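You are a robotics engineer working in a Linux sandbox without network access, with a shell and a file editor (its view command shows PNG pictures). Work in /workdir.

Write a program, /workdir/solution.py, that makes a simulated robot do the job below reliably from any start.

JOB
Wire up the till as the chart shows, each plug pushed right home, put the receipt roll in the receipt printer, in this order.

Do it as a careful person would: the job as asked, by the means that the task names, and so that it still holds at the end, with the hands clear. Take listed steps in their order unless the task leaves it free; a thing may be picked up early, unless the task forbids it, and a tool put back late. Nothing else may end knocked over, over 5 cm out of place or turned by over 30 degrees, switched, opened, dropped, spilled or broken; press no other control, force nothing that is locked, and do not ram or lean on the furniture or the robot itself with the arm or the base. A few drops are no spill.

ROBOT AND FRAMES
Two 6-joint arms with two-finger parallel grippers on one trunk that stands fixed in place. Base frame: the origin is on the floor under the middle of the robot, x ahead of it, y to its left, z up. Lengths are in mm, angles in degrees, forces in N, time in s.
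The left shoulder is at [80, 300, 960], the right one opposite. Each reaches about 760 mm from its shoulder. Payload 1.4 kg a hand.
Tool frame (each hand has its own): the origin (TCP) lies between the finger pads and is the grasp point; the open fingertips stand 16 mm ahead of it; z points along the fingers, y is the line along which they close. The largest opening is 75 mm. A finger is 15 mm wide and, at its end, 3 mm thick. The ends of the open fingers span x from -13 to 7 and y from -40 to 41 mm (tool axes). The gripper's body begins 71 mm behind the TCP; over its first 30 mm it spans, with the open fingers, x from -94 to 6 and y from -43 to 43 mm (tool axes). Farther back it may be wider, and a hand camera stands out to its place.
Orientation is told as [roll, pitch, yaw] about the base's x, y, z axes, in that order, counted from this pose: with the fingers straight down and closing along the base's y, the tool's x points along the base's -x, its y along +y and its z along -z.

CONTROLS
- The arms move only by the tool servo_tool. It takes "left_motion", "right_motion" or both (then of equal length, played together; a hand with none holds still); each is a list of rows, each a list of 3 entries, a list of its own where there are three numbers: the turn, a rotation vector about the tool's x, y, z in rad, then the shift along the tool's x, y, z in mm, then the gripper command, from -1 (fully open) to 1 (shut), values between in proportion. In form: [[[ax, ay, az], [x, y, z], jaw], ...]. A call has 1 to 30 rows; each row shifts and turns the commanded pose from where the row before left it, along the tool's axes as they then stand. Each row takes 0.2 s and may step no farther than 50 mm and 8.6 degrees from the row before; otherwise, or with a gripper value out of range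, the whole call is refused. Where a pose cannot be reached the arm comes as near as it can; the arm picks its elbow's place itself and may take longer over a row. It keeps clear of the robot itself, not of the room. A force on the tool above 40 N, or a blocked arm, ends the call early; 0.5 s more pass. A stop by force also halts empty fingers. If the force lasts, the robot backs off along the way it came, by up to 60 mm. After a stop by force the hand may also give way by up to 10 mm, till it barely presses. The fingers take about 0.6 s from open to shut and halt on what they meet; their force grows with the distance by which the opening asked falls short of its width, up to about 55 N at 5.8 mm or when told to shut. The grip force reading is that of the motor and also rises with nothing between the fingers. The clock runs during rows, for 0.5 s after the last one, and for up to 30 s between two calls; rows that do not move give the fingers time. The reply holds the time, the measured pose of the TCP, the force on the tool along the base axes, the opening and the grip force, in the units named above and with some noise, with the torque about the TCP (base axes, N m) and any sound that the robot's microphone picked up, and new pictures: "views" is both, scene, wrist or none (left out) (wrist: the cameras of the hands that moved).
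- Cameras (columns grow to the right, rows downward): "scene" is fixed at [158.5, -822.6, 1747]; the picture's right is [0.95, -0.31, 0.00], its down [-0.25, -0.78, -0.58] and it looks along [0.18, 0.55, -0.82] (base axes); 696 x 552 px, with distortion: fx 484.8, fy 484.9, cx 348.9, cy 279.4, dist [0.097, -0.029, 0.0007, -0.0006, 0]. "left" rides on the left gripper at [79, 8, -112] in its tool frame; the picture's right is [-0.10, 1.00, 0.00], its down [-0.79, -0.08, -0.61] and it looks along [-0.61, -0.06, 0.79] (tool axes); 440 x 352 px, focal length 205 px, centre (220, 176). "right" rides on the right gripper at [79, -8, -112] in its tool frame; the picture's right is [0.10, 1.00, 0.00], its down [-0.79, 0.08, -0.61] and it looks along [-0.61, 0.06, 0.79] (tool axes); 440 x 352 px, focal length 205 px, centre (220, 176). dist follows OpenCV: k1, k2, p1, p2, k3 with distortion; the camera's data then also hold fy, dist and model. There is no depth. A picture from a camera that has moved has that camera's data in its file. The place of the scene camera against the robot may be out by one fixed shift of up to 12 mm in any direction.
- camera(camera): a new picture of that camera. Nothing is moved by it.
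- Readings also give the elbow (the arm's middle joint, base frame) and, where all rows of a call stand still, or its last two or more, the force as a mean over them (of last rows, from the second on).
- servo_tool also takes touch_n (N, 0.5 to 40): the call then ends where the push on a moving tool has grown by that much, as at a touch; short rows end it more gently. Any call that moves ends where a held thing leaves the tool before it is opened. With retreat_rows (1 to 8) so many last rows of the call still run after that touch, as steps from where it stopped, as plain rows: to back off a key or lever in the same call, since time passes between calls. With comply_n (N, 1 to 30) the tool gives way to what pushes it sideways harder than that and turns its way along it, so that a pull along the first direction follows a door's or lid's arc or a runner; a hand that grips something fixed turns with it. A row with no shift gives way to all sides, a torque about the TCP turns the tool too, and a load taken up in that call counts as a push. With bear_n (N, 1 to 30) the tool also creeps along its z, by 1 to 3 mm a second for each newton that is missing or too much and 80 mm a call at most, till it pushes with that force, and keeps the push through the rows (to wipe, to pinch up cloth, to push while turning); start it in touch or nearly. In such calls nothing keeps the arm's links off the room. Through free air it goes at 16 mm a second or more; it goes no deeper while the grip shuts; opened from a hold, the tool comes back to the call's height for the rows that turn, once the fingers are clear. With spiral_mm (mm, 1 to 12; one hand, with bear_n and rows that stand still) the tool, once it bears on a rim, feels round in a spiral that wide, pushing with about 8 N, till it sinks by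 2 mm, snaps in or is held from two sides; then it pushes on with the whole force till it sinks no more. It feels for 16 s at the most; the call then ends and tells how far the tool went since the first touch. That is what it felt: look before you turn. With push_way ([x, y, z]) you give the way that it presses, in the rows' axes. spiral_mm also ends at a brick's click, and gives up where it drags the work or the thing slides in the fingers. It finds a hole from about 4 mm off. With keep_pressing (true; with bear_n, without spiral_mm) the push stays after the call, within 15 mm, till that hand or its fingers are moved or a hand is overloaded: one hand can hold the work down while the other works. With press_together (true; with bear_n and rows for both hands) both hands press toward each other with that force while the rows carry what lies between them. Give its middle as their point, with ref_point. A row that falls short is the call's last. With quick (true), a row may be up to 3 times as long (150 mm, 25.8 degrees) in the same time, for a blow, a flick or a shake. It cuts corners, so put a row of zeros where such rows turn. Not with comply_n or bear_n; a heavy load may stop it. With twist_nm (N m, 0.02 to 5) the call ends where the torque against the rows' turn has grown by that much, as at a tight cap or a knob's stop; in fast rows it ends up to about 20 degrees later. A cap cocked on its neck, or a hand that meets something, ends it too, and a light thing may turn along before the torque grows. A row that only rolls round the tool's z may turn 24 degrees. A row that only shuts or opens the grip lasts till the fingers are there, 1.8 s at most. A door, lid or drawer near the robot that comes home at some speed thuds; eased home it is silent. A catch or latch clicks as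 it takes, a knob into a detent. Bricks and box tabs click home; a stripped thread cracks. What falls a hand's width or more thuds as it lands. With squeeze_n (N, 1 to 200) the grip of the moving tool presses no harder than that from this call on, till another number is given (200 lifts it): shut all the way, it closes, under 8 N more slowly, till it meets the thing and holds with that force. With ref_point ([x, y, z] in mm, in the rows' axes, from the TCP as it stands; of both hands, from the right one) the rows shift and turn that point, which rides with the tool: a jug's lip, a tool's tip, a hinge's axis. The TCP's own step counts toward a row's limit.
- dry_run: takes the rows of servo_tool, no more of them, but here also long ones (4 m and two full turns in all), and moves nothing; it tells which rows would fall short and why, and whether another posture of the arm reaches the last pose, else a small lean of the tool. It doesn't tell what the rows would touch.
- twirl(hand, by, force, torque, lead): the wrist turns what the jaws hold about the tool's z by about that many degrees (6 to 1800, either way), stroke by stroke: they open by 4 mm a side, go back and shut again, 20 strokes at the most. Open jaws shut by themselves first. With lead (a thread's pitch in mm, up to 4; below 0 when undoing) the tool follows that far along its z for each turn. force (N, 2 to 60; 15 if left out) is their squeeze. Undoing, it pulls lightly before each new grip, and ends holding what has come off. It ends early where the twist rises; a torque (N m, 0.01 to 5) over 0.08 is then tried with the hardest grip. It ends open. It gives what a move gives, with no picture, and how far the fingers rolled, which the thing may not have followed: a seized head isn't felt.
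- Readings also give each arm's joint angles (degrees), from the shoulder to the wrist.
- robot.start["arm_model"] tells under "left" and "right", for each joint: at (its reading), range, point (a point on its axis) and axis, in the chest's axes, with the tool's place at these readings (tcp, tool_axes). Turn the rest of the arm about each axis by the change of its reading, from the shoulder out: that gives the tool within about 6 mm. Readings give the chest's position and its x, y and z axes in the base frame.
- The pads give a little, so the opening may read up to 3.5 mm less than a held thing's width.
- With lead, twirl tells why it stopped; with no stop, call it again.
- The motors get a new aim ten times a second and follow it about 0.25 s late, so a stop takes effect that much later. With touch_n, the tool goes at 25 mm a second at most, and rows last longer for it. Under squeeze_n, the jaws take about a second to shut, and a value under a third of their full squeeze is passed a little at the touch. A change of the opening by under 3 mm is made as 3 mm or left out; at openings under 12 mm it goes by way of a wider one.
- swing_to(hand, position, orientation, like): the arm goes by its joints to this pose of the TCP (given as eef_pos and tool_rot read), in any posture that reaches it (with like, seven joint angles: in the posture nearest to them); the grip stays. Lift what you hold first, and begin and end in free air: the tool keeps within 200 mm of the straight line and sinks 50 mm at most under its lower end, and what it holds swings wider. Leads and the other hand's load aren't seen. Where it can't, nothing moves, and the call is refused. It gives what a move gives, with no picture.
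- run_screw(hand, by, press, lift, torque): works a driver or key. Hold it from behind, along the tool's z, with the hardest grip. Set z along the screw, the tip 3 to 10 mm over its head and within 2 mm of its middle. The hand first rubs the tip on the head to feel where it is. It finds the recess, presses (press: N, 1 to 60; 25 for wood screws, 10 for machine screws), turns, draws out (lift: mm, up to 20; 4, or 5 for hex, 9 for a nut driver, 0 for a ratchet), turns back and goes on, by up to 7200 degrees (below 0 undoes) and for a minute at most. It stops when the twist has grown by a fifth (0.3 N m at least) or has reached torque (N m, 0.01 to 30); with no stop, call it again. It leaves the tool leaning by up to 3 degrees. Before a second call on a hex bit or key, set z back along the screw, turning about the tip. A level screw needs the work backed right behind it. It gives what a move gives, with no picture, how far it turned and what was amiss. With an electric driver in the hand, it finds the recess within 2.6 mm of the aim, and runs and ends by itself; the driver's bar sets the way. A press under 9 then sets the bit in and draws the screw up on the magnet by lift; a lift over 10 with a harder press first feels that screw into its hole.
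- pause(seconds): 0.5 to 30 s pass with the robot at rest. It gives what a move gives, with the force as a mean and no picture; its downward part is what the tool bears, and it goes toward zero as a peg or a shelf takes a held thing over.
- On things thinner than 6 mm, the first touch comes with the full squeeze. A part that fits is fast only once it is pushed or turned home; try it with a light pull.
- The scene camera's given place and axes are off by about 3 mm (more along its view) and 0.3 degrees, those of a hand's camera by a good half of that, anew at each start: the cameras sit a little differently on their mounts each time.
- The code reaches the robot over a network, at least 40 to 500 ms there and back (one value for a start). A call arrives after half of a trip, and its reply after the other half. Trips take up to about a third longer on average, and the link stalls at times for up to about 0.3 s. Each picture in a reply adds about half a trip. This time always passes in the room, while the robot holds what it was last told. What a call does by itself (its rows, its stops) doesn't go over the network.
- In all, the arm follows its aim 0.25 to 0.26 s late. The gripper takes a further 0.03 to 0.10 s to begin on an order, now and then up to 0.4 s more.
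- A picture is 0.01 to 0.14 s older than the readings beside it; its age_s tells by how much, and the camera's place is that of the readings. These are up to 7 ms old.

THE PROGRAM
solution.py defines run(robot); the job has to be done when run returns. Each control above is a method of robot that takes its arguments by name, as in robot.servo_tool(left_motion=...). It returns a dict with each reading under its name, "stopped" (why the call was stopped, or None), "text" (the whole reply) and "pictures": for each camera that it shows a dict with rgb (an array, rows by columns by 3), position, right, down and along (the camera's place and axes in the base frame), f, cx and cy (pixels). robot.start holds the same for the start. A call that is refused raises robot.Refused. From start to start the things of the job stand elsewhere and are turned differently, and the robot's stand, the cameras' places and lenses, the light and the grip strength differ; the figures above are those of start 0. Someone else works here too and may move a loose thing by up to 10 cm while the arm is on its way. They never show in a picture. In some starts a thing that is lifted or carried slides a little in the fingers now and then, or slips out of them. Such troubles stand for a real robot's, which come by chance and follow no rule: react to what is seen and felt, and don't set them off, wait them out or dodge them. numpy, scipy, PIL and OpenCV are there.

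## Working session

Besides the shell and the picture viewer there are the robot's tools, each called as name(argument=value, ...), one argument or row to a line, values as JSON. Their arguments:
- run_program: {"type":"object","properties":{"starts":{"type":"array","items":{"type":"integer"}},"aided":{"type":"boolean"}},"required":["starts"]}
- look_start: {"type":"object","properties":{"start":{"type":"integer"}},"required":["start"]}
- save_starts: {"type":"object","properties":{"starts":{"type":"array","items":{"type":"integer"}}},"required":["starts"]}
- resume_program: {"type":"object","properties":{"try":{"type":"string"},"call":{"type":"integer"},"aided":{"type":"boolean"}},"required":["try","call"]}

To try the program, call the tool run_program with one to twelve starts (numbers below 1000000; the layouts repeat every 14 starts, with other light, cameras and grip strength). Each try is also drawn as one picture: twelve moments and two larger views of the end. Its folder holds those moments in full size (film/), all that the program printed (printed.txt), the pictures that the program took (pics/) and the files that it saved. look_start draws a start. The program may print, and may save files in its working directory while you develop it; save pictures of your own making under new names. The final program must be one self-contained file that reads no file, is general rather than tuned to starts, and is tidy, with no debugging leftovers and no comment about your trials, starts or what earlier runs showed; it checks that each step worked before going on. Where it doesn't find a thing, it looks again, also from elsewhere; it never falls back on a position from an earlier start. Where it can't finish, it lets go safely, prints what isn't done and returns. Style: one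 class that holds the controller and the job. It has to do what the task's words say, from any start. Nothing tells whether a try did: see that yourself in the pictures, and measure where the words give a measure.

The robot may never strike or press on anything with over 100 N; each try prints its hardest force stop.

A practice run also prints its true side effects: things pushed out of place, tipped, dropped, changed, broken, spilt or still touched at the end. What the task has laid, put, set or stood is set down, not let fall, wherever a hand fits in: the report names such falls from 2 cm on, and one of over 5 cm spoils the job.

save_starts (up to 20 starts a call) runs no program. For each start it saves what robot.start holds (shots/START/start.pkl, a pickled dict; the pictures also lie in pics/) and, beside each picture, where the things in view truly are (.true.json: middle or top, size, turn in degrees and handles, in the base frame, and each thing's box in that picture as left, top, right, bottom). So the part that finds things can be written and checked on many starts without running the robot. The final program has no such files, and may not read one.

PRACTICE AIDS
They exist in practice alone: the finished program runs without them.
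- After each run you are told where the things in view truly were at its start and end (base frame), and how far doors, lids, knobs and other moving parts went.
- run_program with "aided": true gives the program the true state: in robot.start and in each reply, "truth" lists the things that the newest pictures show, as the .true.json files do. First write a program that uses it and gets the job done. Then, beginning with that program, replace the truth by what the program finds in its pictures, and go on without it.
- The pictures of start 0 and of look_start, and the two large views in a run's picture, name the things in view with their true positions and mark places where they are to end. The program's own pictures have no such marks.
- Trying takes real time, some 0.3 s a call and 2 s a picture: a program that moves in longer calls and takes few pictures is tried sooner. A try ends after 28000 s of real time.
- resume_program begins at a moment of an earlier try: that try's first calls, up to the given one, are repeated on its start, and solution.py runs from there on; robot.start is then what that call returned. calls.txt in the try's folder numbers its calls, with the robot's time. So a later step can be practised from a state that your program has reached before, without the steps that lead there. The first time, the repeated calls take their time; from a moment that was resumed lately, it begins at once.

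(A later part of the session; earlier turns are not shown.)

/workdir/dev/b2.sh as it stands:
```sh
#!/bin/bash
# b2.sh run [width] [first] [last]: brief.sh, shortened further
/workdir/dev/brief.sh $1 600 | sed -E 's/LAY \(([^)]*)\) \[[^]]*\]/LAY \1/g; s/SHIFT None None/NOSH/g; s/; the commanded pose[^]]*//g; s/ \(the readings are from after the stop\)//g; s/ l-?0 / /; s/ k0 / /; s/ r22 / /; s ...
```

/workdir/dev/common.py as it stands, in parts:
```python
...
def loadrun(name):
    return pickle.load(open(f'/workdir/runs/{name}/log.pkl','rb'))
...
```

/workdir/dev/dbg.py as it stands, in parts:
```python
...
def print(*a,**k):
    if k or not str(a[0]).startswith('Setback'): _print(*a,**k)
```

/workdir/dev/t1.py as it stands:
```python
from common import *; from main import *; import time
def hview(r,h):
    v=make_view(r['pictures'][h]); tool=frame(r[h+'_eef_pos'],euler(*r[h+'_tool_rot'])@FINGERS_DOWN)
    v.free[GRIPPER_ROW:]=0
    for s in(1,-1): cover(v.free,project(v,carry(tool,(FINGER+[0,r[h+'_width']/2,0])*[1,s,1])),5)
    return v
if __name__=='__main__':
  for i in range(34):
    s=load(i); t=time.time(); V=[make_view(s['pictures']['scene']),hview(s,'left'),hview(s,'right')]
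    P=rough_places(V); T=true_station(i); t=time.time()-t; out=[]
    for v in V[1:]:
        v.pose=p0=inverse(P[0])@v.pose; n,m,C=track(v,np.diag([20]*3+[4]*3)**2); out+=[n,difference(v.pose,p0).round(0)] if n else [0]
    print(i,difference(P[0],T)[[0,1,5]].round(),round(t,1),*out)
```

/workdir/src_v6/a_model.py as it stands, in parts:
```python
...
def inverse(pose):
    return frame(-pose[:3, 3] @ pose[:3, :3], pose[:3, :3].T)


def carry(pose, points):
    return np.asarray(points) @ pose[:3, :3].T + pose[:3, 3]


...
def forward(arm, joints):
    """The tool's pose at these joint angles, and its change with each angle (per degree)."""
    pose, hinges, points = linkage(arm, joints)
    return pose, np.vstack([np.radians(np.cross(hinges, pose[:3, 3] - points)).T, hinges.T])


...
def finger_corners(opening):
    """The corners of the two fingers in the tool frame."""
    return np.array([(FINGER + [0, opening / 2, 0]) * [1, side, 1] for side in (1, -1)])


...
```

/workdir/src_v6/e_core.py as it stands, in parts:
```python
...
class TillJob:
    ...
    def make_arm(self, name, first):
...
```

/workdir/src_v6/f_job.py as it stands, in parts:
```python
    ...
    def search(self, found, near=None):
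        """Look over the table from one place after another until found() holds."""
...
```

```bash
cd /workdir && sed -n 222,264p src/f_job.py; cat dev/b3.sh dev/h1.py dev/st.py; cat dev/x_cap.py
```

```text
    def landing(self, arm, kind, in_hand, place, roll):
        """The hand's pose that sets a plug down at a place with this roll, or None if the arm cannot do that."""
        hand, width = place @ frame(axes=euler(roll)) @ inverse(in_hand), PLUG[kind][1]
        corners = np.vstack([carry(in_hand, parts_of(kind)[0]), *finger_corners(width)])
        hand = shifted(hand, [0, 0, -carry(hand, corners)[:, 2].min()])
        way = [hand, shifted(hand, [0, 0, 25] - 30 * hand[:3, 2])]
        if (self.under_loop(carry(hand, (-10, 0, -90))) < 0.8 and self.clearances(arm, way, width + 4).min() > 2
                and self.reaches(arm, way)):
            return hand

    def plan_shift(self, plug, socket):
        """How to move a plug to a place from where it can be taken for a socket: (arm, grip, place, roll), or None.

        A plug that lies on its side is set down tipped so far that it falls flat."""
        roll, rolls, tilts, height = roll_of(plug.pose), [0], (35, 20, 0), girth(plug.kind, plug.pose)[1]
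        if on_side(plug.pose):
            roll, rolls, tilts = roll - np.copysign(90, roll), np.copysign([35, 145], roll), (0,)
        options = [(abs(grip.tilt - 20) / 10 + abs(grip.lean * np.cos(np.radians(grip.skew)) - 0.7 * roll) / 3
                    + abs((grip.skew + 90) % 180 - 90) / 5 + (22 - grip.room) / 5 + grip.lift / 2, grip)
                   for grip in map(Grip._make, product(tilts, (0, 10, -10, 18, -18, 26, -26, 34, -34),
                                                       (0, 20, -20, 180, 160, 200), (22, 12), (0,), (0, 0.55 * height)))]
        if not on_side(plug.pose):  # the cord may be in reach where the plug is not
            options += [(20 + abs(skew) / 5, Grip(tilt, 0, skew, 14, BY_THE_CORD, 0))
                        for tilt, skew in product((35, 50), (0, 20, -20))]
        ways = sorted(((arm_cost + cost, arm, grip) for arm_cost, arm in self.arms_for(plug.pose[:3, 3])
                       for cost, grip in islice(self.grips(plug, plug.pose, arm, options), 12)), key=lambda way: way[0])
        for place in self.free_places(plug, plug.pose)[:250] if ways else []:
            for roll, (_, arm, grip) in product(rolls, ways):
                if self.landing(arm, plug.kind, clamped(grip_pose(plug.kind, plug.pose, grip), plug.pose), place, roll) is not None:
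                    plan = self.plan_grip(plug, place, socket)
                    if plan and (self.boldness or is_plain(plan[2])):
                        return arm, grip, place, roll
                    break

    # ------------------------------------------------------------ taking and laying down

    def lose(self, plug):
        """Forget a plug that is not where it was, and look for it there."""
        self.plugs = [other for other in self.plugs if other is not plug]
        self.look_at(plug.pose[:3, 3])
        raise Setback(f"a {plug.kind} plug is not where it was")

#!/bin/bash
# b3.sh run [width] [first] [last]: b2.sh without the clean steps
/workdir/dev/b2.sh $1 400 1 200 | grep -v -E "^ ?[0-9]+ [A-Za-z ]+: [lr] [a-z]+ \([^)]*\) +(\([^)]*\) )?w[0-9.]+ (LAY [^A-Z]*)?(<posture> )?HOME$" | sed -E 's/ : ([lr]) (yellow|white|red|green|blue)/ \1/; s/power supply/psu/; s/card reader/cr/; s/SHIFT /SH/g; s/ [5-9]\//\//g; s/the fingers //; s/\) 0( |$)/)\1/g; s/(NOSH )+/NOSH /g' | cut -c1-${2:-130} | sed -n "${3:-1},${4:-25}p"
from st import *
import sys
run,n=sys.argv[1],int(sys.argv[2]); j=state(run,n)
L=loadrun(run)
for k,d,r in L:
    if k=='drive' and n-7<=d['n']<=n:
        a=[x for x in j.arms if x.name==d['arm']][0]; h=j.hand(a,d['q']); w=[x[2][a.name+'_width'] for x in L if x[0]=='servo_tool'][d['n']-1] if 0 else None
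        op=float(sys.argv[3]); F=carry(h,finger_corners(op)); tips=[f[f[:,2].argmin()].round(1).tolist() for f in F]
        print(d['n'],hand6(h),tips,'clear %.1f'%j.clearances(a,[h],op,boxes=np.array([b[:2] for b in DEVICES.values()]))[0])
from t3 import *
CAMERA=(82,0,-116)
import pickle,traceback
def state(run,n):
    j=TillJob.__new__(TillJob); vars(j).update(pickle.load(open('/workdir/runs/%s/state_%d.pkl'%(run,n),'rb'))); return j
def hand6(T):
    T=T@frame(axes=FINGERS_DOWN); return np.r_[T[:3,3],Rotation.from_matrix(T[:3,:3]).as_euler('xyz',degrees=True)].round(1)
PATIENCE=9
```

```bash
cd /workdir && dev/b3.sh 036_start196 170 | tail -40 | head -60; echo; dev/b3.sh 036_start209 170 | head -40
```

```text
 SH(-70 1/-88)
 23 printer l (-32 1/-88) (t35 l18 s0) w15.0
 233 CARDS r (-144 -557/-74)  w15.7 HOME SH(-70 -456/-89)
 256 scanner r (-24 -456/-89) (t0 l18 r12 s0) SB missed <posture> NOSH SB no blue plug is within reach NOSH SB no blue plug is within reach NOSH SB no blue plug is within
 283 scanner r (-28 -161/73)R33 (t50 k-20 r14 s-45) SB lies tipped NOSH SB no blue plug is within reach NOSH SB no blue plug is within reach NOSH SB no blue plug is withi
 340 END 1082.60 real 665 cpu 135 {'scanner': 9, 'SCANNER': 9}

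 SH(-70 -113/-89)
 21 printer l (-27 -143/-89) (t35 l18 k20 r12 s0) SB missed NOSH SH(-70 204/88)
 38 printer l (-23 204/88) (t0 l26 k200 r12 s0) SB missed NOSH SB no yellow plug is within reach NOSH SB no yellow plug is within reach NOSH SB no yellow plug is within r
 164 DRAWER r (-134 -449/-90) (t43 s1) SB missed SH(-86 -447/-94)
 175 DRAWER r (-136 -447/-94) (t20 s0 u7.7) w15.0
 211 cr r (-152 -411/-85)  w15.8 LAY -110 -570/-70 HOME SH(-94 -482/-72)
 241 CARDS r (-119 -452/-12) (t35 r14 s-45) SB lies tipped SH(-162 -578/-107) 145.00
 243 CARDS r (-112 -458 12/-17)R88P-5 (t0 s0 u9.35) w10.2
 349 END 1050.60 real 693 cpu 136 {'printer': 9, 'PRINTER': 9, 'DRAWER': 2, 'CARDS': 2}
```

```bash
cd /workdir && grep -n "" runs/036_start196/dbg.txt | sed -n '/WORK scanner : r blue (-24/,+16p' | cut -c1-200 | head -24; echo; grep -n "" runs/036_start209/dbg.txt | sed -n '/WORK receipt printer/,+36p' | cut -c1-200 | head -44; ls runs/036_start196/state* runs/036_start209/state* | head -8
```

```text
147: 256 WORK scanner : r blue (-24 -456 6 / -89) (t0 l18 k0 r12 s0 u0)
148: 258   look r marks 1 [-51.7 -429.2 93.5 18.0 -0.1 -88.9] corr [-0.2 1.1 -0.3]
149: 262   look r marks 1 [-23.3 -456.1 43.2 18.2 0.1 -89.4] corr [1.3 2.6 -0.5]
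150: 267 SETBACK scanner : the fingers missed a blue plug [25.9, 0.0]
151: 268 !! ["right hand out of reach, approached as far as the arm can: row 1 (row 1: the arm can't take that pose from this posture; short by 0.0 mm and 3.0 degrees)"]
152: 273   look r marks 5 [-112.6 -458.4 159.7 0.5 -19.3 -0.7] corr [-1.9 -1.3 -1.3]
153: 273   table b(-14 -457 6 / -82)1.0 b(-23 -103 4 / 83)0.6? roll (-46 323 31 / 0)
154: 273 SHIFT None None
155: 273 SHIFT None None
156: 273 SETBACK scanner : no blue plug is within reach [25.9, 2.1]
157: 275   look r marks 4 [-203.7 -375.8 164.0 -0.2 0.5 -19.9] corr [0.3 -0.3 0.2]
158: 275   table b(-23 -107 5 / 89)0.9 roll (-46 323 31 / 0)
159: 275 SHIFT None None
160: 275 SETBACK scanner : no blue plug is within reach [25.9, 2.1]
161: 277   look r marks 3 [-204.3 -376.1 163.5 0.0 0.4 -20.1] corr [-0.2 0.4 -0.3]
162: 277   table b(-21 -105 5 / 82)P60.9 roll (-46 323 31 / 0)
163: 277 SHIFT None None

14:  21 WORK receipt printer : l yellow (-27 -143 7 / -89) (t35 l18 k20 r12 s0 u0)
15:  24   look l marks 3 [-54.1 -114.3 91.7 21.8 -32.8 -80.5] corr [4.3 4.0 -1.2]
16:  28   look l marks 1 [-33.0 -142.6 36.4 21.3 -32.4 -81.8] corr [-0.1 0.0 -0.7]
17:  33 SETBACK receipt printer : the fingers missed a yellow plug [0.0, 3.6]
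18:  38   look r marks 6 [-112.9 -145.1 161.6 -0.2 -19.5 0.4] corr [-0.4 0.1 -0.2]
19:  38   table y(-13 -147 8 / -79)1.0 b(-127 -156 8 / 89)1.0 r(-62 -190 7 / 100)0.9 r(1 -533 6 / -78)0.9 g(-150 -422 5 / -84)0.9 b(-127 -505 6 / -90)0.9 g(-182 -72 5 / 94)0.9 y(-23 204 6 / 88)0.8 w(-
20:  38 SHIFT None None
21:  38 SHIFT (-70 204 7 / 88) 0
22:  38 WORK receipt printer : l yellow (-23 204 6 / 88) (t0 l26 k200 r12 s0 u0)
23:  41   look l marks 1 [-55.5 225.8 91.5 26.7 -2.4 -71.7] corr [1.8 -0.1 2.0]
24:  45   look l marks 1 [-25.5 195.0 45.7 26.2 -1.1 -72.3] corr [0.7 0.5 0.8]
25:  48 SETBACK receipt printer : the fingers missed a yellow plug [0.0, 3.6]
26:  52   look l marks 5 [-112.6 196.2 163.2 -0.4 -19.9 -0.2] corr [-0.7 -1.6 1.0]
27:  52   table y(-17 201 7 / 86)1.0 y(-13 -147 8 / -79)0.9 b(-127 -156 8 / 89)0.9 r(-62 -190 7 / 100)0.8 r(1 -533 6 / -78)0.8 g(-150 -422 5 / -84)0.8 b(-127 -505 6 / -90)0.8 g(-182 -72 5 / 94)0.8 w(-
28:  52 SHIFT None None
29:  52 SHIFT None None
30:  52 SETBACK receipt printer : no yellow plug is within reach [2.0, 3.6]
31:  54   look l marks 4 [-203.2 125.6 165.8 -0.0 -0.6 20.4] corr [2.5 0.6 -0.1]
32:  54   table y(-13 -148 7 / -81)1.0 w(-191 33 7 / -92)1.0 g(-181 -78 5 / 97)P-71.0 w(-162 382 6 / 84)0.9 b(-127 -156 8 / 89)0.8 r(-62 -190 7 / 100)0.8 r(1 -533 6 / -78)0.7 g(-150 -422 5 / -84)0.7 b
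33:  54 SHIFT None None
34:  54 SETBACK receipt printer : no yellow plug is within reach [2.0, 3.6]
35:  56   look l marks 4 [-203.8 123.9 166.2 -0.4 -0.1 20.2] corr [0.0 -0.1 0.1]
36:  56   table w(-191 33 6 / -92)1.0 y(-12 -148 7 / -81)1.0 g(-180 -77 5 / 97)P-61.0 w(-161 383 6 / 83)0.9 b(-127 -156 8 / 89)0.7 r(-62 -190 7 / 100)0.7 r(1 -533 6 / -78)0.7 g(-150 -422 5 / -84)0.7 b
37:  56 SHIFT None None
38:  56 SETBACK receipt printer : no yellow plug is within reach [2.0, 3.6]
39:  58   look l marks 4 [-203.4 124.0 166.3 -0.4 -0.3 19.9] corr [-0.0 -0.4 0.0]
40:  58   table w(-190 34 6 / -92)1.0 y(-12 -147 7 / -81)1.0 g(-180 -76 5 / 97)P-91.0 w(-160 384 6 / 83)0.9 b(-127 -156 8 / 89)0.6 r(-62 -190 7 / 100)0.6 r(1 -533 6 / -78)0.6 g(-150 -422 5 / -84)0.6 b
41:  58 SHIFT None None
42:  58 SETBACK receipt printer : no yellow plug is within reach [2.0, 3.6]
43:  60   look l marks 4 [-203.7 124.2 166.6 -0.4 -0.1 20.1] corr [-0.3 -0.5 0.1]
44:  60   table w(-191 34 7 / -92)1.0 y(-12 -147 8 / -81)1.0 g(-180 -77 5 / 97)P-61.0 w(-161 384 6 / 82)0.9 b(-127 -156 8 / 89)0.6 r(-62 -190 7 / 100)0.6 r(1 -533 6 / -78)0.5 g(-150 -422 5 / -84)0.5 b
45:  60 SHIFT None None
46:  60 SETBACK receipt printer : no yellow plug is within reach [2.0, 3.6]
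47:  62   look l marks 3 [-207.1 127.2 162.8 0.4 0.2 19.9] corr [-0.1 -0.3 0.1]
48:  62   table w(-160 384 6 / 82)1.0 y(-12 -147 7 / -81)1.0 w(-191 34 6 / -92)1.0 g(-180 -77 5 / 98)P-100.9 b(-127 -156 8 / 89)0.5 r(-62 -190 7 / 100)0.5 r(1 -533 6 / -78)0.5 g(-150 -422 5 / -84)0.5 
49:  62 SHIFT None None
50:  62 SETBACK receipt printer : no yellow plug is within reach [2.0, 3.6]
runs/036_start196/state_267.pkl
runs/036_start196/state_273.pkl
runs/036_start196/state_275.pkl
runs/036_start196/state_277.pkl
runs/036_start196/state_279.pkl
runs/036_start196/state_281.pkl
runs/036_start196/state_285.pkl
runs/036_start196/state_289.pkl
```

```bash
cd /workdir/dev && export OMP_NUM_THREADS=1; python h1.py 036_start196 267 29 | tail -8; python h1.py 036_start209 33 28 | tail -8;  python h1.py 036_start209 48 28 | tail -8; grep -l "l18\|l26\|l-18\|l-26" ../runs/0[23]*/dbg.txt | wc -l
```

```text
260 [ -23.  -456.6   45.4   18.5   -0.2  -89.4] [[-4.0, -456.5, 34.5], [-34.4, -456.8, 24.4]] clear 1.2
261 [ -23.5 -456.6   43.5   18.2    0.   -89.5] [[-4.6, -456.5, 32.6], [-35.0, -456.7, 22.6]] clear 1.8
262 [ -23.6 -456.7   43.2   18.2    0.   -89.5] [[-4.7, -456.6, 32.3], [-35.1, -456.8, 22.3]] clear 1.9
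263 [ -23.7 -458.2   31.5   18.6    0.1  -89.6] [[-4.8, -458.0, 20.7], [-35.1, -458.2, 10.4]] clear 1.9
264 [ -23.8 -458.7   31.3   19.     0.3  -89.6] [[-4.7, -458.5, 20.6], [-35.0, -458.7, 10.2]] clear 2.0
265 [ -23.7 -459.3   31.1   19.8    0.9  -89.7] [[-4.5, -459.1, 20.7], [-34.6, -459.0, 9.9]] clear 2.0
266 [ -26.1 -460.9   26.9   19.4    0.3  -89.8] [[-7.0, -460.8, 16.3], [-37.2, -460.9, 5.7]] clear 4.8
267 [ -26.  -461.    26.8   19.5    0.3  -89.8] [[-6.8, -460.9, 16.3], [-37.0, -460.9, 5.6]] clear 4.6
26 [ -32.3 -144.9   43.1   21.6  -33.2  -82.2] [[-14.3, -140.7, 32.1], [-42.0, -150.8, 22.5]] clear 10.0
27 [ -33.  -142.7   36.6   21.3  -32.4  -81.8] [[-15.2, -138.3, 25.5], [-42.9, -148.4, 16.0]] clear 10.8
28 [ -33.  -142.7   36.5   21.3  -32.4  -81.8] [[-15.2, -138.3, 25.4], [-42.9, -148.4, 15.9]] clear 10.8
29 [ -26.9 -148.8   32.4   22.6  -34.2  -82.6] [[-8.7, -144.7, 21.6], [-36.2, -155.0, 11.7]] clear 4.5
30 [ -26.7 -150.    32.7   22.8  -34.7  -82.7] [[-8.6, -146.0, 21.9], [-36.0, -156.4, 12.0]] clear 4.3
31 [ -26.6 -147.2   26.7   22.7  -34.6  -82.6] [[-8.4, -143.1, 15.9], [-35.9, -153.6, 6.0]] clear 4.2
32 [ -25.3 -149.9   29.3   23.2  -35.4  -82.7] [[-7.1, -146.0, 18.6], [-34.5, -156.6, 8.7]] clear 2.9
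33 [ -25.3 -149.8   29.1   23.1  -35.4  -82.7] [[-7.1, -145.9, 18.4], [-34.5, -156.5, 8.5]] clear 2.9
41 [-55.4 226.   91.6  26.7  -2.4 -71.7] [[-36.5, 231.9, 83.4], [-62.6, 222.7, 69.5]] clear 43.2
42 [-23.9 195.8  54.4  26.4  -2.1 -72.4] [[-4.9, 201.5, 46.1], [-31.2, 192.6, 32.3]] clear 2.4
43 [-26.  194.8  47.2  26.6  -1.7 -72.3] [[-7.0, 200.5, 38.9], [-33.3, 191.7, 25.0]] clear 4.5
44 [-25.6 195.   45.7  26.2  -1.1 -72.4] [[-6.7, 200.8, 37.2], [-33.1, 192.1, 23.6]] clear 4.1
45 [-25.8 194.9  45.5  26.2  -1.1 -72.4] [[-6.9, 200.7, 37.0], [-33.3, 192.0, 23.4]] clear 4.3
46 [-26.9 196.6  33.3  26.9   0.3 -71.4] [[-8.1, 202.9, 25.1], [-34.3, 194.2, 11.1]] clear 5.5
47 [-26.7 193.7  27.5  26.9  -0.3 -71.6] [[-7.8, 200.0, 19.3], [-34.0, 191.2, 5.2]] clear 5.3
48 [-26.5 193.6  27.4  26.9  -0.3 -71.6] [[-7.6, 199.9, 19.2], [-33.8, 191.1, 5.1]] clear 5.1
39
```

```bash
cd /workdir && python - <<'E'
import glob,re
# all leaned picks near the face in runs >=021 and their outcome
rows=[]
for f in sorted(glob.glob('runs/0[23][0-9]_start*/dbg.txt')):
    if int(f[5:8])<21: continue
    L=open(f).read().split('\n')
    for i,l in enumerate(L):
        m=re.search(r'WORK .* : (.) (\w+) \((-?\d+) (-?\d+) (-?\d+) / (-?\d+)\)(\S*) \(t(\S+) l(\S+) k(\S+) r(\S+) s(\S+) u(\S+)\)',l)
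        if m and int(m[3])>-48 and int(m[5])<20 and -470<int(m[4])<290:
            out='?'
            for k in L[i+1:i+14]:
                if 'picked' in k: out='ok'; break
                if 'SETBACK' in k: out=k.split(':')[1][:32]; break
            st=int(f.split('start')[1].split('/')[0].split('_')[0])
            rows.append((st%14,int(m[4])//40,f[5:8],st,m[2][0],m[3],m[4],m[6],m[7],'t'+m[8],'l'+m[9],'k'+m[10],'r'+m[11],'s'+m[12],'u'+m[13],out))
for r in sorted(rows)[:90]: print(r[0],*r[2:])
E
```

```text
0 021 140 b -24 -456 -89  t0 l18 k0 r12 s0 u0 ok
0 023 154 b -24 -456 -89  t0 l18 k0 r12 s0 u0 ok
0 024 168 b -25 -456 -88  t0 l18 k0 r12 s0 u0 ok
0 027 182 b -24 -456 -89  t0 l18 k0 r12 s0 u0 ok
0 036 196 b -24 -456 -89  t0 l18 k0 r12 s0 u0  the fingers missed a blue plug 
0 036 196 b -28 -161 73 R33 t50 l0 k-20 r14 s-45 u0  a blue plug lies tipped [25.9, 
0 021 140 y -33 -0 -87  t20 l-18 k180 r22 s0 u0 ok
0 023 154 y -32 1 -88  t35 l18 k0 r22 s0 u0 ok
0 024 168 y -33 -0 -90  t0 l-18 k180 r22 s0 u0 ok
0 024 168 y -33 -0 -90  t35 l18 k0 r22 s0 u0  a pose is out of reach [3.8, 2.
0 024 168 y -33 -0 -90  t43 l9 k12 r12 s-3 u0  a pose is out of reach [3.8, 2.
0 024 168 y -33 -0 -90  t43 l9 k12 r12 s-3 u0  a pose is out of reach [3.8, 2.
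0 024 168 y -33 -0 -90  t43 l9 k12 r12 s-3 u0  a pose is out of reach [3.8, 2.
0 024 168 y -33 -0 -90  t43 l9 k12 r12 s-3 u0  a pose is out of reach [3.8, 2.
0 024 168 y -33 -0 -90  t43 l9 k12 r12 s-3 u0  a pose is out of reach [3.8, 2.
0 024 168 y -33 -0 -90  t43 l9 k12 r12 s-3 u0  a pose is out of reach [3.8, 2.
0 024 168 y -33 -0 -90  t43 l9 k12 r22 s-10 u0  a pose is out of reach [3.8, 2.
0 024 168 y -33 -0 -90  t43 l9 k12 r22 s-3 u0  a pose is out of reach [3.8, 2.
0 024 168 y -33 -0 -90  t43 l9 k12 r22 s-3 u0  a pose is out of reach [3.8, 2.
0 024 168 y -33 -0 -90  t43 l9 k12 r22 s-3 u0  a pose is out of reach [3.8, 2.
0 024 168 y -33 -0 -90  t43 l9 k12 r22 s-3 u0  a pose is out of reach [3.8, 2.
0 024 168 y -33 -0 -90  t48.5 l9 k12 r22 s-3 u0  a pose is out of reach [3.8, 2.
0 024 168 y -33 -0 -90  t48.5 l9 k12 r22 s-3 u0  a pose is out of reach [3.8, 2.
0 027 182 y -33 -0 -89  t35 l18 k0 r22 s0 u0 ok
0 036 196 y -32 1 -88  t35 l18 k0 r22 s0 u0 ok
2 021 142 r -35 -168 93  t20 l-18 k0 r22 s0 u0 ok
2 023 156 r -35 -168 93  t20 l-18 k0 r22 s0 u0 ok
2 027 184 r -35 -168 92  t20 l-18 k0 r22 s0 u0 ok
2 036 198 r -35 -168 94  t20 l-18 k0 r22 s0 u0 ok
3 023 157 r -47 -197 89  t35 l-18 k0 r22 s0 u0 ok
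3 027 185 r -45 -196 88  t35 l-18 k0 r22 s0 u0 ok
3 036 199 r -47 -196 89  t35 l34 k180 r12 s0 u0  a red plug has moved [29.0, 2.0
3 036 199 w -20 -139 -44  t48.5 l9 k0 r12 s-10 u0 ok
3 036 199 w -28 -146 -49  t0 l-26 k160 r12 s0 u0  the fingers missed a white plug
3 021 143 w -36 -116 -46  t43 l9 k0 r12 s-3 u4.5 ok
4 027 186 r -32 -189 84  t35 l-18 k0 r22 s0 u0 ok
6 023 160 y -39 199 89  t43 l0 k-12 r22 s-3 u0 ok
6 023 160 y -35 213 88  t20 l10 k180 r22 s0 u0  a yellow plug has moved [38.3, 
6 027 188 y -35 213 89  t20 l10 k180 r22 s0 u0  a yellow plug has moved [38.5, 
6 027 188 y -38 201 90  t43 l0 k-12 r22 s-3 u0 ok
6 036 202 y -35 213 87  t20 l10 k180 r22 s0 u0 ok
8 023 162 r -27 -465 -87  t20 l18 k0 r22 s0 u0 ok
8 024 176 r -28 -465 -88  t20 l18 k0 r22 s0 u0 ok
8 027 190 r -28 -465 -85  t20 l18 k0 r22 s0 u0 ok
8 036 204 r -28 -465 -86  t20 l18 k0 r22 s0 u0 ok
9 033 37 b -36 -457 -19 R22 t50 l0 k-20 r14 s-45 u0  a blue plug has moved [31.2, 2.
9 033 37 b -38 -457 -19 R22 t50 l0 k-20 r14 s-45 u0  a blue plug is not where it was
9 033 37 b -39 -445 -14 R38 t50 l0 k-20 r14 s-45 u0  a blue plug lies tipped [31.2, 
9 033 37 b -43 -463 -19  t50 l0 k-20 r14 s-45 u0  a blue plug is not where it was
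9 033 37 b -47 -462 -20 R22 t50 l0 k-20 r14 s-45 u0  a blue plug is not where it was
9 033 37 b -47 -463 -20  t48.5 l-9 k-12 r12 s-10 u0  a blue plug is not where it was
9 035 37 b -44 -418 -96 R-32 t50 l0 k20 r14 s-45 u0 ok
9 035 37 b -38 -309 -94 R-38 t35 l0 k20 r12 s0 u0  a blue plug has moved [29.1, 3.
9 029 37 g -44 -123 29 P14 t48.5 l0 k0 r12 s1 u0 ok
9 029 37 g -47 -128 31  t48.5 l-9 k0 r12 s-3 u0  a green plug lies tipped [28.8,
9 029 51 y -46 -44 12 R18P-6 t43 l9 k-12 r22 s-3 u0  a yellow plug lies on another f
9 029 51 y -46 -45 14  t43 l0 k12 r22 s-3 u0  a yellow plug lies tipped [38.2
9 029 51 y -47 -43 14  t43 l0 k-12 r22 s-3 u0  a yellow plug lies tipped [38.2
9 032 23 y -45 -5 -32  t43 l0 k0 r22 s-3 u0 ok
9 033 9 w -27 277 15  t35 l0 k-20 r14 s-45 u0 ok
9 033 9 w -28 277 15  t35 l0 k-20 r14 s-45 u0  a white plug is not where it wa
9 033 9 w -28 277 16  t35 l0 k-20 r14 s-45 u0  a white plug is not where it wa
10 023 164 g -29 -235 9  t43 l0 k0 r22 s-7 u0 ok
13 021 153 y -26 -143 -89  t35 l18 k20 r12 s0 u0 ok
13 023 167 y -27 -144 98 P-7 t35 l18 k180 r12 s0 u0 ok
13 036 209 y -27 -143 -89  t35 l18 k20 r12 s0 u0  the fingers missed a yellow plu
13 023 167 y -22 204 87  t20 l34 k160 r12 s0 u0  the fingers missed a yellow plu
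13 024 181 y -23 204 89  t20 l18 k180 r12 s0 u0 ok
13 036 209 y -23 204 88  t0 l26 k200 r12 s0 u0  the fingers missed a yellow plu
```

```bash
cd /workdir/dev && head -30 t3.py; cat > h2.py <<'E'
from st import *
import glob,re,sys,os
# height of the lowest fingertip just before the fingers shut, for all picks from the table
out=[]
for f in sorted(glob.glob('/workdir/runs/036_start*/dbg.txt')+glob.glob('/workdir/runs/027_start*/dbg.txt')):
    run=f.split('/')[3]; L=loadrun(run); T=open(f).read().split('\n')
    j=TillJob.__new__(TillJob); j.robot=SimpleNamespace(start=L[0][2]); arms={n:j.make_arm(n,6) for n in('left','right')}
    calls=[x for x in L if x[0] in('servo_tool','swing_to','camera')]
    for i,l in enumerate(T):
        m=re.search(r'(\d+) WORK .* : (.) (\w+) \((-?\d+) (-?\d+) (-?\d+) / (-?\d+)\)(\S*) \(t(\S+) l(\S+) k(\S+) r(\S+) s(\S+) u(\S+)\)',l)
        if not m or int(m[6])>20: continue
        for k in T[i+1:i+14]:
            if 'picked' in k or 'SETBACK' in k: break
        if not('picked' in k or 'missed' in k or 'another face' in k): continue
        n0,n1=int(m[1]),int(k.split()[0])
        nc=next(n for n in range(n0+1,n1+1) if calls[n-1][1].get('squeeze_n')==12)
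        v=[d for kk,d,r in L if kk=='view' and d['n']<nc][-1]; a=arms[v['arm']]
        q=[d for kk,d,r in L if kk=='drive' and d['n']==nc-1][-1]['q']
        h=v['hand']@inverse(forward(a,v['joints'])[0])@forward(a,q)[0]
        z=carry(h,finger_corners(calls[nc-2][2][a.name+'_width']))[...,2].min()-float(m[14])
        out.append((z,run,n0,m[3],m[8],m[9],m[10],m[12],m[14],'ok' if 'picked' in k else 'MISS',nc-1-v['n']))
out.sort()
z=np.array([o[0] for o in out]); print(len(z),np.percentile(z,[1,10,50,90,95]))
for o in out[-22:]: print('%.1f'%o[0],*o[1:])
print([('%.1f'%o[0],)+o[1:] for o in out[:-22] if o[9]=='MISS'])
E
OMP_NUM_THREADS=1 python h2.py | head -40
```

```text
from t1 import *
def tplugs(i,things=None):
    T=inverse(true_station(i)); out=[]
    for t in things or truth(i%14):
        if t['name'].endswith('plug'):
            c=t['name'].split()[0]; p=T@frame(t['centre'],euler(yaw=t['yaw']+90))@frame((-(PLUG[c][4]-12)/2,0,0)); out.append((c,p))
    return out
if __name__=='__main__':
  ims=[]; RR=[]; st=[]; tt=0
  for i in range(34):
    s=load(i); T=true_station(i); tp=tplugs(i)
    for h in('left','right'):
        v=hview(s,h); v.pose=inverse(T)@v.pose; track(v,np.diag([8]*3+[3]*3)**2); t=time.time()
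        v.table=table_hue(v)
        if v.table is None: continue
        X=read_table(v); shown=X.shown; F=X.plugs; RR.append((round(X.roll[0],2),*X.roll[1][:3,3].round(),round((heading(X.roll[1])+90)%180-90),round(X.roll[1][2,1]),i)) if X.roll else print(i,h,'no roll') if h=='left' else 0; tt+=time.time()-t; im=v.image.astype(np.uint8).copy(); bad=[]; hit=set()
        for sh,c,p in F:
            d,k=min((np.linalg.norm((p-q)[:2,3]),k) for k,(cc,q) in enumerate(tp) if cc==c); e=difference(p,tp[k][1])
            if d>35 or abs(e[5])>12: bad.append(('false',c,round(sh,2),p[:2,3].round(),e[[0,1,5]].round()))
            else: st.append(sh)
            hit.add(k); u=project(v,carry(p,np.array([[0,0,0],[30,0,0.]]))).astype(int); cv2.arrowedLine(im,tuple(u[0]),tuple(u[1]),(255,0,255),1)
        for k,(c,q) in enumerate(tp):
            if k not in hit and sample(shown.astype(np.float32),grid_cells(carry(q,lattice([-35,0,35],[-22,0,22],[0])[:,:,0]))).min()>.9: bad.append(('miss',c,q[:2,3].round()))
        if bad: print(i,h,*bad); ims.append(im[:236])
  print(len(st),np.percentile(st,[5,25,50]),tt/68); save('z',grid(ims[:12],3))
  print(np.array(RR))
295 [-2.39 -0.66  0.59  2.8   4.08]
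3.4 027_start187 351 blue  43 0 22 0 ok 3
3.5 027_start186 280 blue  43 0 22 0 ok 1
3.6 036_start206 229 green  43 0 22 0 ok 3
3.6 036_start209 308 blue  43 0 22 0 ok 2
3.7 036_start199 571 blue  43 0 22 0 ok 1
3.8 036_start204 105 white  20 0 12 7.15 ok 1
4.0 036_start200 386 blue  43 0 22 0 ok 3
4.2 027_start192 249 green  43 0 22 0 ok 1
4.8 036_start201 92 white  43 0 22 0 ok 2
4.8 036_start200 181 red  43 0 22 0 ok 1
5.1 027_start192 279 green  43 0 22 0 ok 3
5.4 036_start209 175 red  20 0 22 7.7 ok 1
6.1 036_start206 302 blue  43 0 22 0 ok 1
6.1 036_start209 21 yellow  35 18 12 0 MISS 3
6.5 027_start188 118 yellow  43 0 12 0 ok 3
6.7 027_start192 334 blue  43 0 22 0 ok 1
6.7 027_start187 76 white  43 0 22 0 ok 1
10.0 036_start196 256 blue  0 18 12 0 MISS 3
10.4 027_start185 136 white  43 9 12 0 ok 3
10.5 036_start200 276 red  43 0 22 0 MISS 2
11.3 036_start209 38 yellow  0 26 12 0 MISS 1
12.3 036_start199 229 white  0 -26 12 0 MISS 3
[('0.2', '027_start190', 49, 'yellow', '', '43', '0', '22', '0', 'MISS', 1), ('0.8', '027_start187', 174, 'red', '', '43', '0', '12', '0', 'MISS', 1), ('1.3', '036_start197', 174, 'red', '', '20', '0', '22', '0', 'MISS', 2), ('1.5', '027_start187', 186, 'red', 'R84', '0', '-10', '22', '8.8', 'MISS', 1), ('1.5', '036_start209', 164, 'red', '', '43', '0', '22', '0', 'MISS', 1), ('1.7', '027_start185', 109, 'white', 'R40P6', '35', '-34', '22', '7.15', 'MISS', 2), ('1.9', '027_start192', 167, 'red', '', '43', '0', '22', '0', 'MISS', 3)]
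```

```bash
cd /workdir && dev/b3.sh 036_start200 220 | head -20; grep -n "" runs/036_start200/dbg.txt | awk -F: '$2+0>=150 && $2+0<=215' | cut -d: -f2- | cut -c1-170 | head -50
```

```text
 137 drawer r (-66 -535/-94) (t48.5 k12 s-10) w15.0 LAY -150 -402/-70 HOME SH(-153 -436/-94)
 163 DRAWER r (-203 -406/-94) (t20 s0 u7.7) w14.7
 179 DRAWER r (-150 -420/-91)  SB has moved
 181 DRAWER r (-154 -431 13/-92)  w15.0 <blocked (outside)> <blocked (outside)> <blocked (outside)> <blocked (outside)> M !! ['stopp
 241 DRAWER r (-160 -377/-68)  SB has moved
 243 DRAWER r (-160 -387 14/-74)P-11 (t43 r12 s-10) SB lies tipped
 245 DRAWER r (-16 -160 40/0) (t48.5 s-10) w15.0 <pop'> LAY -166 -394/-70 HOME
 276 DRAWER r (-168 -404/-77) (t43 k12 s-10) SB otherface SH(-195 -408/-137) 145.00
 287 DRAWER r (-167 -408/-77)R90 (t0 k160 s0 u8.8) w12.9
 303 DRAWER r (-173 -395/-85)  SB lies tipped
 429 END 1191.70 real 739 cpu 65 {'DRAWER': 9, 'red': 1}
 150   look r marks 3 [-85.5 -162.6 49.1 -0.7 -48.4 0.4] corr [0.6 -1.0 -0.3] held 0.80 [14.1 0.5 -8.1 -0.0 -0.0 -0.4]
 153   look r marks 2 [-51.2 -158.0 47.2 0.2 -47.3 0.5] corr [-0.5 1.6 0.1] held 0.85 [14.2 0.4 -8.2 -0.0 0.0 -0.3]
 155   look r marks 2 [-45.8 -159.3 49.1 -0.1 -47.2 0.4] corr [-0.4 0.2 -0.1] held 0.89 [14.3 0.5 -8.2 -0.0 0.1 -0.3]
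 156   aligned [4.3 -0.5 1.2]
 157   press 8 [6.8 -0.1 0.5]
 158   press 15 [10.7 -0.2 0.7]
 159 !! ['heard: snap']
 159   press 21 [15.8 -0.2 0.7]
 161 HOME cash drawer
 163   look r marks 1 [-165.9 -402.4 165.7 -0.1 0.3 -0.5] corr [0.4 0.4 0.5]
 163   table r(-203 -406 8 / -94)1.0 b(-106 -90 5 / 87)1.0 b(-117 -440 6 / -90)1.0 g(-182 -409 7 / -88)0.8 g(-192 -63 5 / 92)0.8? roll (-46 323 31 / -0)
 163 SHIFT (-153 -436 7 / -94) 0
 163 WORK till DRAWER : r red (-203 -406 8 / -94) (t20 l0 k0 r22 s0 u7.7)
 165   look r marks 1 [-202.6 -378.7 93.6 -0.4 -19.7 -93.7] corr [1.1 1.3 -0.0]
 168   look r marks 0 [-200.1 -404.3 43.5 0.2 -19.8 -94.4] corr [-0.1 0.0 -0.1]
 173   picked w 14.70 prior [7.8 0.0 -19.0 -0.0 -25.9 0.0]
 179   look r marks 2 [-168.0 -440.2 162.0 -0.4 -0.3 -0.6] corr [0.4 -0.8 0.5]
 179   table r(-150 -420 8 / -91)1.0 b(-106 -90 5 / 87)0.9? b(-117 -440 6 / -90)0.9? g(-192 -63 5 / 92)0.7? roll (-46 323 31 / -0)
 179 WORK till DRAWER : r red (-150 -420 8 / -91) (t43 l0 k0 r22 s-3 u0)
 181   look r marks 1 [-153.1 -393.8 78.8 -0.8 -42.7 -90.8] corr [-0.5 -0.1 0.1]
 181 SETBACK till DRAWER : a red plug has moved [25.8, 38.4]
 181 WORK till DRAWER : r red (-154 -431 13 / -92) (t43 l0 k0 r22 s-3 u0)
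 183   look r marks 1 [-154.5 -403.6 87.4 -0.4 -43.1 -92.2] corr [0.9 1.1 -0.0]
 186   look r marks 0 [-152.3 -427.1 40.5 0.2 -43.3 -93.4] corr [-0.1 0.1 -0.1]
 189   picked w 15.00 prior [7.1 0.0 -4.3 -0.0 -9.3 0.0]
 191   look r marks 6 [-75.4 -104.6 84.3 -1.0 -37.1 0.3] corr [0.6 -2.0 -0.2] held 0.63 [6.4 -0.1 -1.9 0.1 -7.8 -0.2]
 193   look r marks 7 [-43.7 -99.2 103.8 -0.3 -39.3 0.4] corr [-0.1 1.8 0.0] held 0.63 [6.4 -0.2 -2.0 0.0 -7.8 -0.2]
 195   look r marks 7 [-37.4 -100.5 106.5 0.0 -39.3 0.3] corr [-0.2 -0.1 -0.1] held 0.65 [6.4 -0.2 -2.0 -0.1 -7.9 -0.2]
 199   aligned [12.7 0.1 2.3]
 200   press 8 [18.5 -0.5 -0.9]
 201   press 15 [19.6 -0.5 -1.2]
 202   press 21 [19.4 -0.6 -1.3]
 203   press 25 [19.3 -0.5 -1.5]
 204 !! ['stopped in row 10 (right hand): the arm was blocked (hand on something outside); the commanded pose is now the measured one']
 204   press 28 [19.9 -1.0 -0.2]
 205 !! ['stopped in row 9 (right hand): the arm was blocked (hand on something outside); the commanded pose is now the measured one']
 205   press 29 [20.4 -0.9 0.9]
 206 !! ['stopped in row 9 (right hand): the arm was blocked (hand on something outside); the commanded pose is now the measured one']
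 206   press 30 [20.7 -0.4 0.8]
 207 !! ['stopped in row 10 (right hand): the arm was blocked (hand on something outside); the commanded pose is now the measured one']
 207   press 31 [20.3 -1.1 0.2]
 207 MISSED till DRAWER
 208   press -2 [18.3 -0.5 -0.3]
 209   press -5 [17.0 0.1 -0.0]
 210   press -9 [-9.8 -7.2 -18.2]
 213   look r marks 6 [-70.9 -105.3 86.3 -0.5 -38.0 -0.4] corr [0.4 -1.7 -1.6] held 0.63 [6.5 -0.2 -1.9 -0.0 -7.8 -0.2]
 215   look r marks 7 [-42.5 -97.9 106.1 0.4 -40.0 -0.4] corr [-0.5 1.4 0.8] held 0.63 [6.6 -0.3 -1.8 -0.0 -7.8 -0.1]
```

```bash
cd /workdir && python - <<'E'
import glob,re
import numpy as np
N={'white':9,'yellow':12,'red':12,'green':8.5,'blue':8.5}
col={'POWER':'white','supply':'white','PRINTER':'yellow','printer':'yellow','DRAWER':'red','drawer':'red','CARDS':'green','reader':'green','SCANNER':'blue','scanner':'blue'}
ok=[];bad=[]
for f in sorted(glob.glob('runs/0[23][0-9]_start*/dbg.txt')):
    if int(f[5:8])<21: continue
    P=[]
    for l in open(f):
        if 'aligned' in l: P=[float(re.search(r'\[(\S+)',l)[1])]
        m=re.search(r'press (\d+) \[(\S+)',l)
        if m: P.append(float(m[2]))
        m=re.search(r'(HOME|MISSED) (.*)',l)
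        if m and len(P)>1:
            c=col[m[2].split()[-1]]
            if m[1]=='HOME': ok.append((max(P[:-1])-N[c],f[5:17],c,P))
            else: bad.append((max(P)-N[c],f[5:17],c,P))
ok.sort();bad.sort()
print(len(ok),len(bad))
for o in ok[-10:]: print('ok %.1f'%o[0],*o[1:])
for o in bad[-14:]: print('bad %.1f'%o[0],*o[1:])
E
```

```text
824 228
ok 3.3 031_start51/ white [8.1, 10.6, 12.3, 16.5]
ok 3.3 032_start23/ yellow [4.4, 5.7, 9.8, 11.0, 15.3, 14.6]
ok 3.9 034_start37/ yellow [3.9, 8.1, 9.6, 10.6, 11.4, 15.9, 14.4]
ok 4.1 035_start37/ red [5.4, 8.0, 11.6, 16.1, 17.1]
ok 4.3 029_start51/ white [4.1, 7.1, 8.5, 8.9, 9.4, 9.4, 10.2, 12.8, 13.3, 12.8]
ok 4.4 034_start9/d yellow [4.8, 6.9, 10.9, 11.9, 16.4, 15.8]
ok 4.5 023_start159 white [5.3, 7.9, 10.1, 13.5, 14.1]
ok 4.5 032_start37/ white [5.5, 7.6, 10.1, 13.5, 14.0]
ok 4.7 033_start51/ yellow [4.4, 6.2, 10.0, 11.1, 16.7, 15.1]
ok 4.9 034_start37/ white [4.1, 6.5, 8.8, 9.9, 13.9, 13.1]
bad 5.0 032_start9/d green [4.4, 5.9, 8.2, 10.8, 11.1, 11.2, 11.1, 13.5, 12.3]
bad 5.6 027_start188 yellow [10.7, 17.3, 17.6]
bad 5.8 029_start9/d white [14.8, 13.6, 13.8, 14.0]
bad 5.9 027_start188 yellow [11.5, 17.7, 17.9, 17.9]
bad 6.4 029_start37/ green [8.2, 10.9, 11.3, 11.4, 11.6, 11.7, 12.8, 13.3, 14.9]
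bad 6.9 035_start23/ blue [9.1, 11.6, 12.5, 12.8, 12.7, 14.0, 15.4, 15.4, 14.6]
bad 7.1 023_start165 red [8.4, 14.0, 15.3, 16.2, 17.8, 17.8, 18.9, 18.3, 19.1]
bad 7.2 033_start37/ white [5.9, 8.0, 10.4, 13.1, 13.3, 13.2, 15.3, 16.2, 15.4]
bad 7.2 034_start23/ white [7.1, 10.9, 13.3, 15.2, 15.6, 15.7, 16.0, 15.7, 16.2]
bad 7.3 023_start165 red [8.5, 13.9, 15.9, 17.6, 17.7, 17.8, 19.3, 18.7, 17.8]
bad 7.3 034_start23/ white [7.7, 9.9, 12.2, 15.0, 15.1, 15.2, 16.3, 15.5, 15.4]
bad 8.1 033_start37/ white [6.2, 10.0, 11.7, 13.4, 13.5, 13.4, 17.1]
bad 8.7 036_start200 red [12.7, 18.5, 19.6, 19.4, 19.3, 19.9, 20.4, 20.7, 20.3]
bad 9.6 036_start200 red [12.6, 19.8, 20.8, 20.5, 20.4, 20.4, 20.6, 20.7, 21.6]
```

```bash
cd /workdir && for r in 027_start188 023_start165; do echo $r; n=$(grep -n "aligned \[\(10.7\|8.4\)" runs/$r/dbg.txt | head -1 | cut -d: -f1); sed -n "$((n-7)),$((n+16))p" runs/$r/dbg.txt | cut -c1-150; done
```

```text
027_start188
  71 WORK till PRINTER : r yellow (-153 -137 10 / -56) (t43 l0 k0 r22 s1 u0)
  73   look r marks 3 [-166.2 -113.9 88.7 0.4 -42.4 -55.9] corr [-0.4 1.7 0.2]
  76   look r marks 2 [-151.9 -136.5 35.4 0.3 -42.8 -56.0] corr [-0.1 -0.1 0.0]
  79   picked w 15.10 prior [5.0 -0.0 -5.7 -0.0 -4.3 0.0]
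  81   look r marks 5 [-74.3 -51.3 88.3 -1.0 -42.6 0.8] corr [-0.3 0.8 -0.1] held 0.49 [5.0 1.8 -8.5 0.0 1.5 -0.2]
  83   look r marks 6 [-42.4 -52.2 110.5 0.1 -48.5 0.1] corr [0.2 0.6 0.2] held 0.42 [5.1 1.6 -8.6 0.0 2.9 -0.1]
  85   look r marks 6 [-38.5 -52.7 111.7 -0.3 -49.6 0.5] corr [0.0 0.0 0.0] held 0.39 [5.1 1.6 -8.6 0.0 2.9 -0.1]
  89   aligned [10.7 -1.3 1.8]
  90   press 8 [17.3 -0.5 1.1]
  91   press 15 [17.6 -0.9 -4.5]
  91 MISSED till PRINTER
  92   press -2 [8.6 -2.0 -13.4]
  93   press -5 [-9.0 -3.0 -20.3]
  96   look r marks 5 [-69.1 -53.2 86.8 -0.6 -43.4 -0.1] corr [1.3 -2.1 0.0] held 0.45 [5.2 1.5 -8.7 0.1 1.5 -0.1]
  99   look r marks 6 [-43.4 -49.3 109.1 0.2 -48.8 0.4] corr [-0.6 2.0 0.1] held 0.43 [5.2 1.5 -9.4 0.0 1.8 -0.1]
 101   look r marks 6 [-36.6 -52.3 113.1 0.0 -48.8 0.0] corr [-0.1 0.4 -0.2] held 0.43 [5.2 1.5 -9.4 0.0 1.5 -0.1]
 105   aligned [11.5 -1.8 1.2]
 106   press 8 [17.7 -1.7 1.2]
 107   press 15 [17.9 -2.1 -3.6]
 108   press 21 [17.9 -1.8 -4.1]
 108 MISSED till PRINTER
 109   press -2 [9.2 -3.1 -13.4]
 110   press -5 [-10.3 -3.5 -20.3]
 112 SETBACK till PRINTER : a yellow plug did not go into the till PRINTER socket [38.5, 14.8]
023_start165
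 176 WORK till DRAWER : r red (-177 -419 7 / -91) (t43 l0 k0 r12 s-3 u0)
 178   look r marks 1 [-177.9 -390.6 84.1 -0.1 -42.6 -90.9] corr [0.9 -0.1 0.2]
 181   look r marks 1 [-173.9 -412.7 35.0 0.0 -43.0 -90.7] corr [0.3 0.2 0.2]
 186   picked w 15.20 prior [5.9 0.0 -10.7 -0.0 -3.1 0.0]
 188   look r marks 6 [-70.4 -101.3 94.3 -0.5 -43.8 -0.5] corr [0.6 -1.8 -0.4] held 0.79 [5.0 1.6 -10.9 0.0 -5.7 -0.5]
 190   look r marks 7 [-46.0 -98.0 112.9 -0.4 -41.4 0.9] corr [-1.3 2.3 0.2] held 0.81 [5.1 1.5 -11.0 -0.0 -5.5 -0.5]
 192   look r marks 7 [-36.3 -101.0 114.2 -0.1 -41.7 0.5] corr [-0.1 -0.1 -0.4] held 0.88 [5.0 1.5 -10.9 -0.0 -5.7 -0.5]
 196   aligned [8.4 0.1 1.6]
 197   press 8 [14.0 0.5 -0.1]
 198   press 15 [15.3 0.1 -0.0]
 199   press 21 [16.2 -0.0 -0.3]
 200   press 25 [17.8 -0.1 -0.8]
 201   press 28 [17.8 0.1 -0.7]
 202 !! ['stopped in row 9 (right hand): the arm was blocked (hand on something outside); the commanded pose is now the measured one']
 202   press 29 [18.9 -0.3 1.4]
 203 !! ['stopped in row 10 (right hand): the arm was blocked (hand on something outside); the commanded pose is now the measured one']
 203   press 30 [18.3 0.2 0.9]
 204 !! ['stopped in row 11 (right hand): the arm was blocked (hand on something outside); the commanded pose is now the measured one']
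 204   press 31 [19.1 -0.8 1.1]
 204 MISSED till DRAWER
 205   press -2 [16.2 1.0 0.4]
 206   press -5 [15.2 2.6 0.5]
 207   press -9 [14.8 2.8 0.6]
 208   press -14 [14.0 2.6 0.5]
```

```bash
cd /workdir && ls dev/x_* ; grep -l "pickle\|_pk.load" dev/x_*; ls -la runs/036_start209/state_52.pkl; sed -n '50,55p' runs/036_start209/calls.txt | cut -c1-150; cat dev/ed.py
```

```text
dev/x_blue.py
dev/x_cap.py
dev/x_four.py
-rw-r--r-- 1 agent agent 4458665 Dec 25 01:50 runs/036_start209/state_52.pkl
50 157.1 s servo_tool
51 164.3 s servo_tool
52 165.2 s servo_tool
53 173.5 s servo_tool
54 174.4 s servo_tool
55 179.5 s servo_tool
"tiny editing helpers"
import re
class E:
    def __init__(s,p): s.p='/workdir/'+p; s.s=open(s.p).read()
    def __enter__(s): return s
    def __exit__(s,t,*a):
        if t is None: open(s.p,'w').write(s.s)
    def r(s,a,b,n=1):
        assert s.s.count(a)==n,(s.s.count(a),a); s.s=s.s.replace(a,b)
    def d(s,name,text):
        "replace a def (with its decorators) by text"
        m=re.search(r'^( *)(@staticmethod\n *)?def %s\('%name,s.s,re.M); assert m,name
        ind=len(m[1]); body=s.s.index('\n',m.end())
        e=re.compile(r'\n\n+(?= {0,%d}[^ \n])|\n*\Z'%ind).search(s.s,body)
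        s.s=s.s[:m.start()]+text.strip('\n')+s.s[e.start():] if text else s.s[:m.start()]+s.s[e.end():]
```

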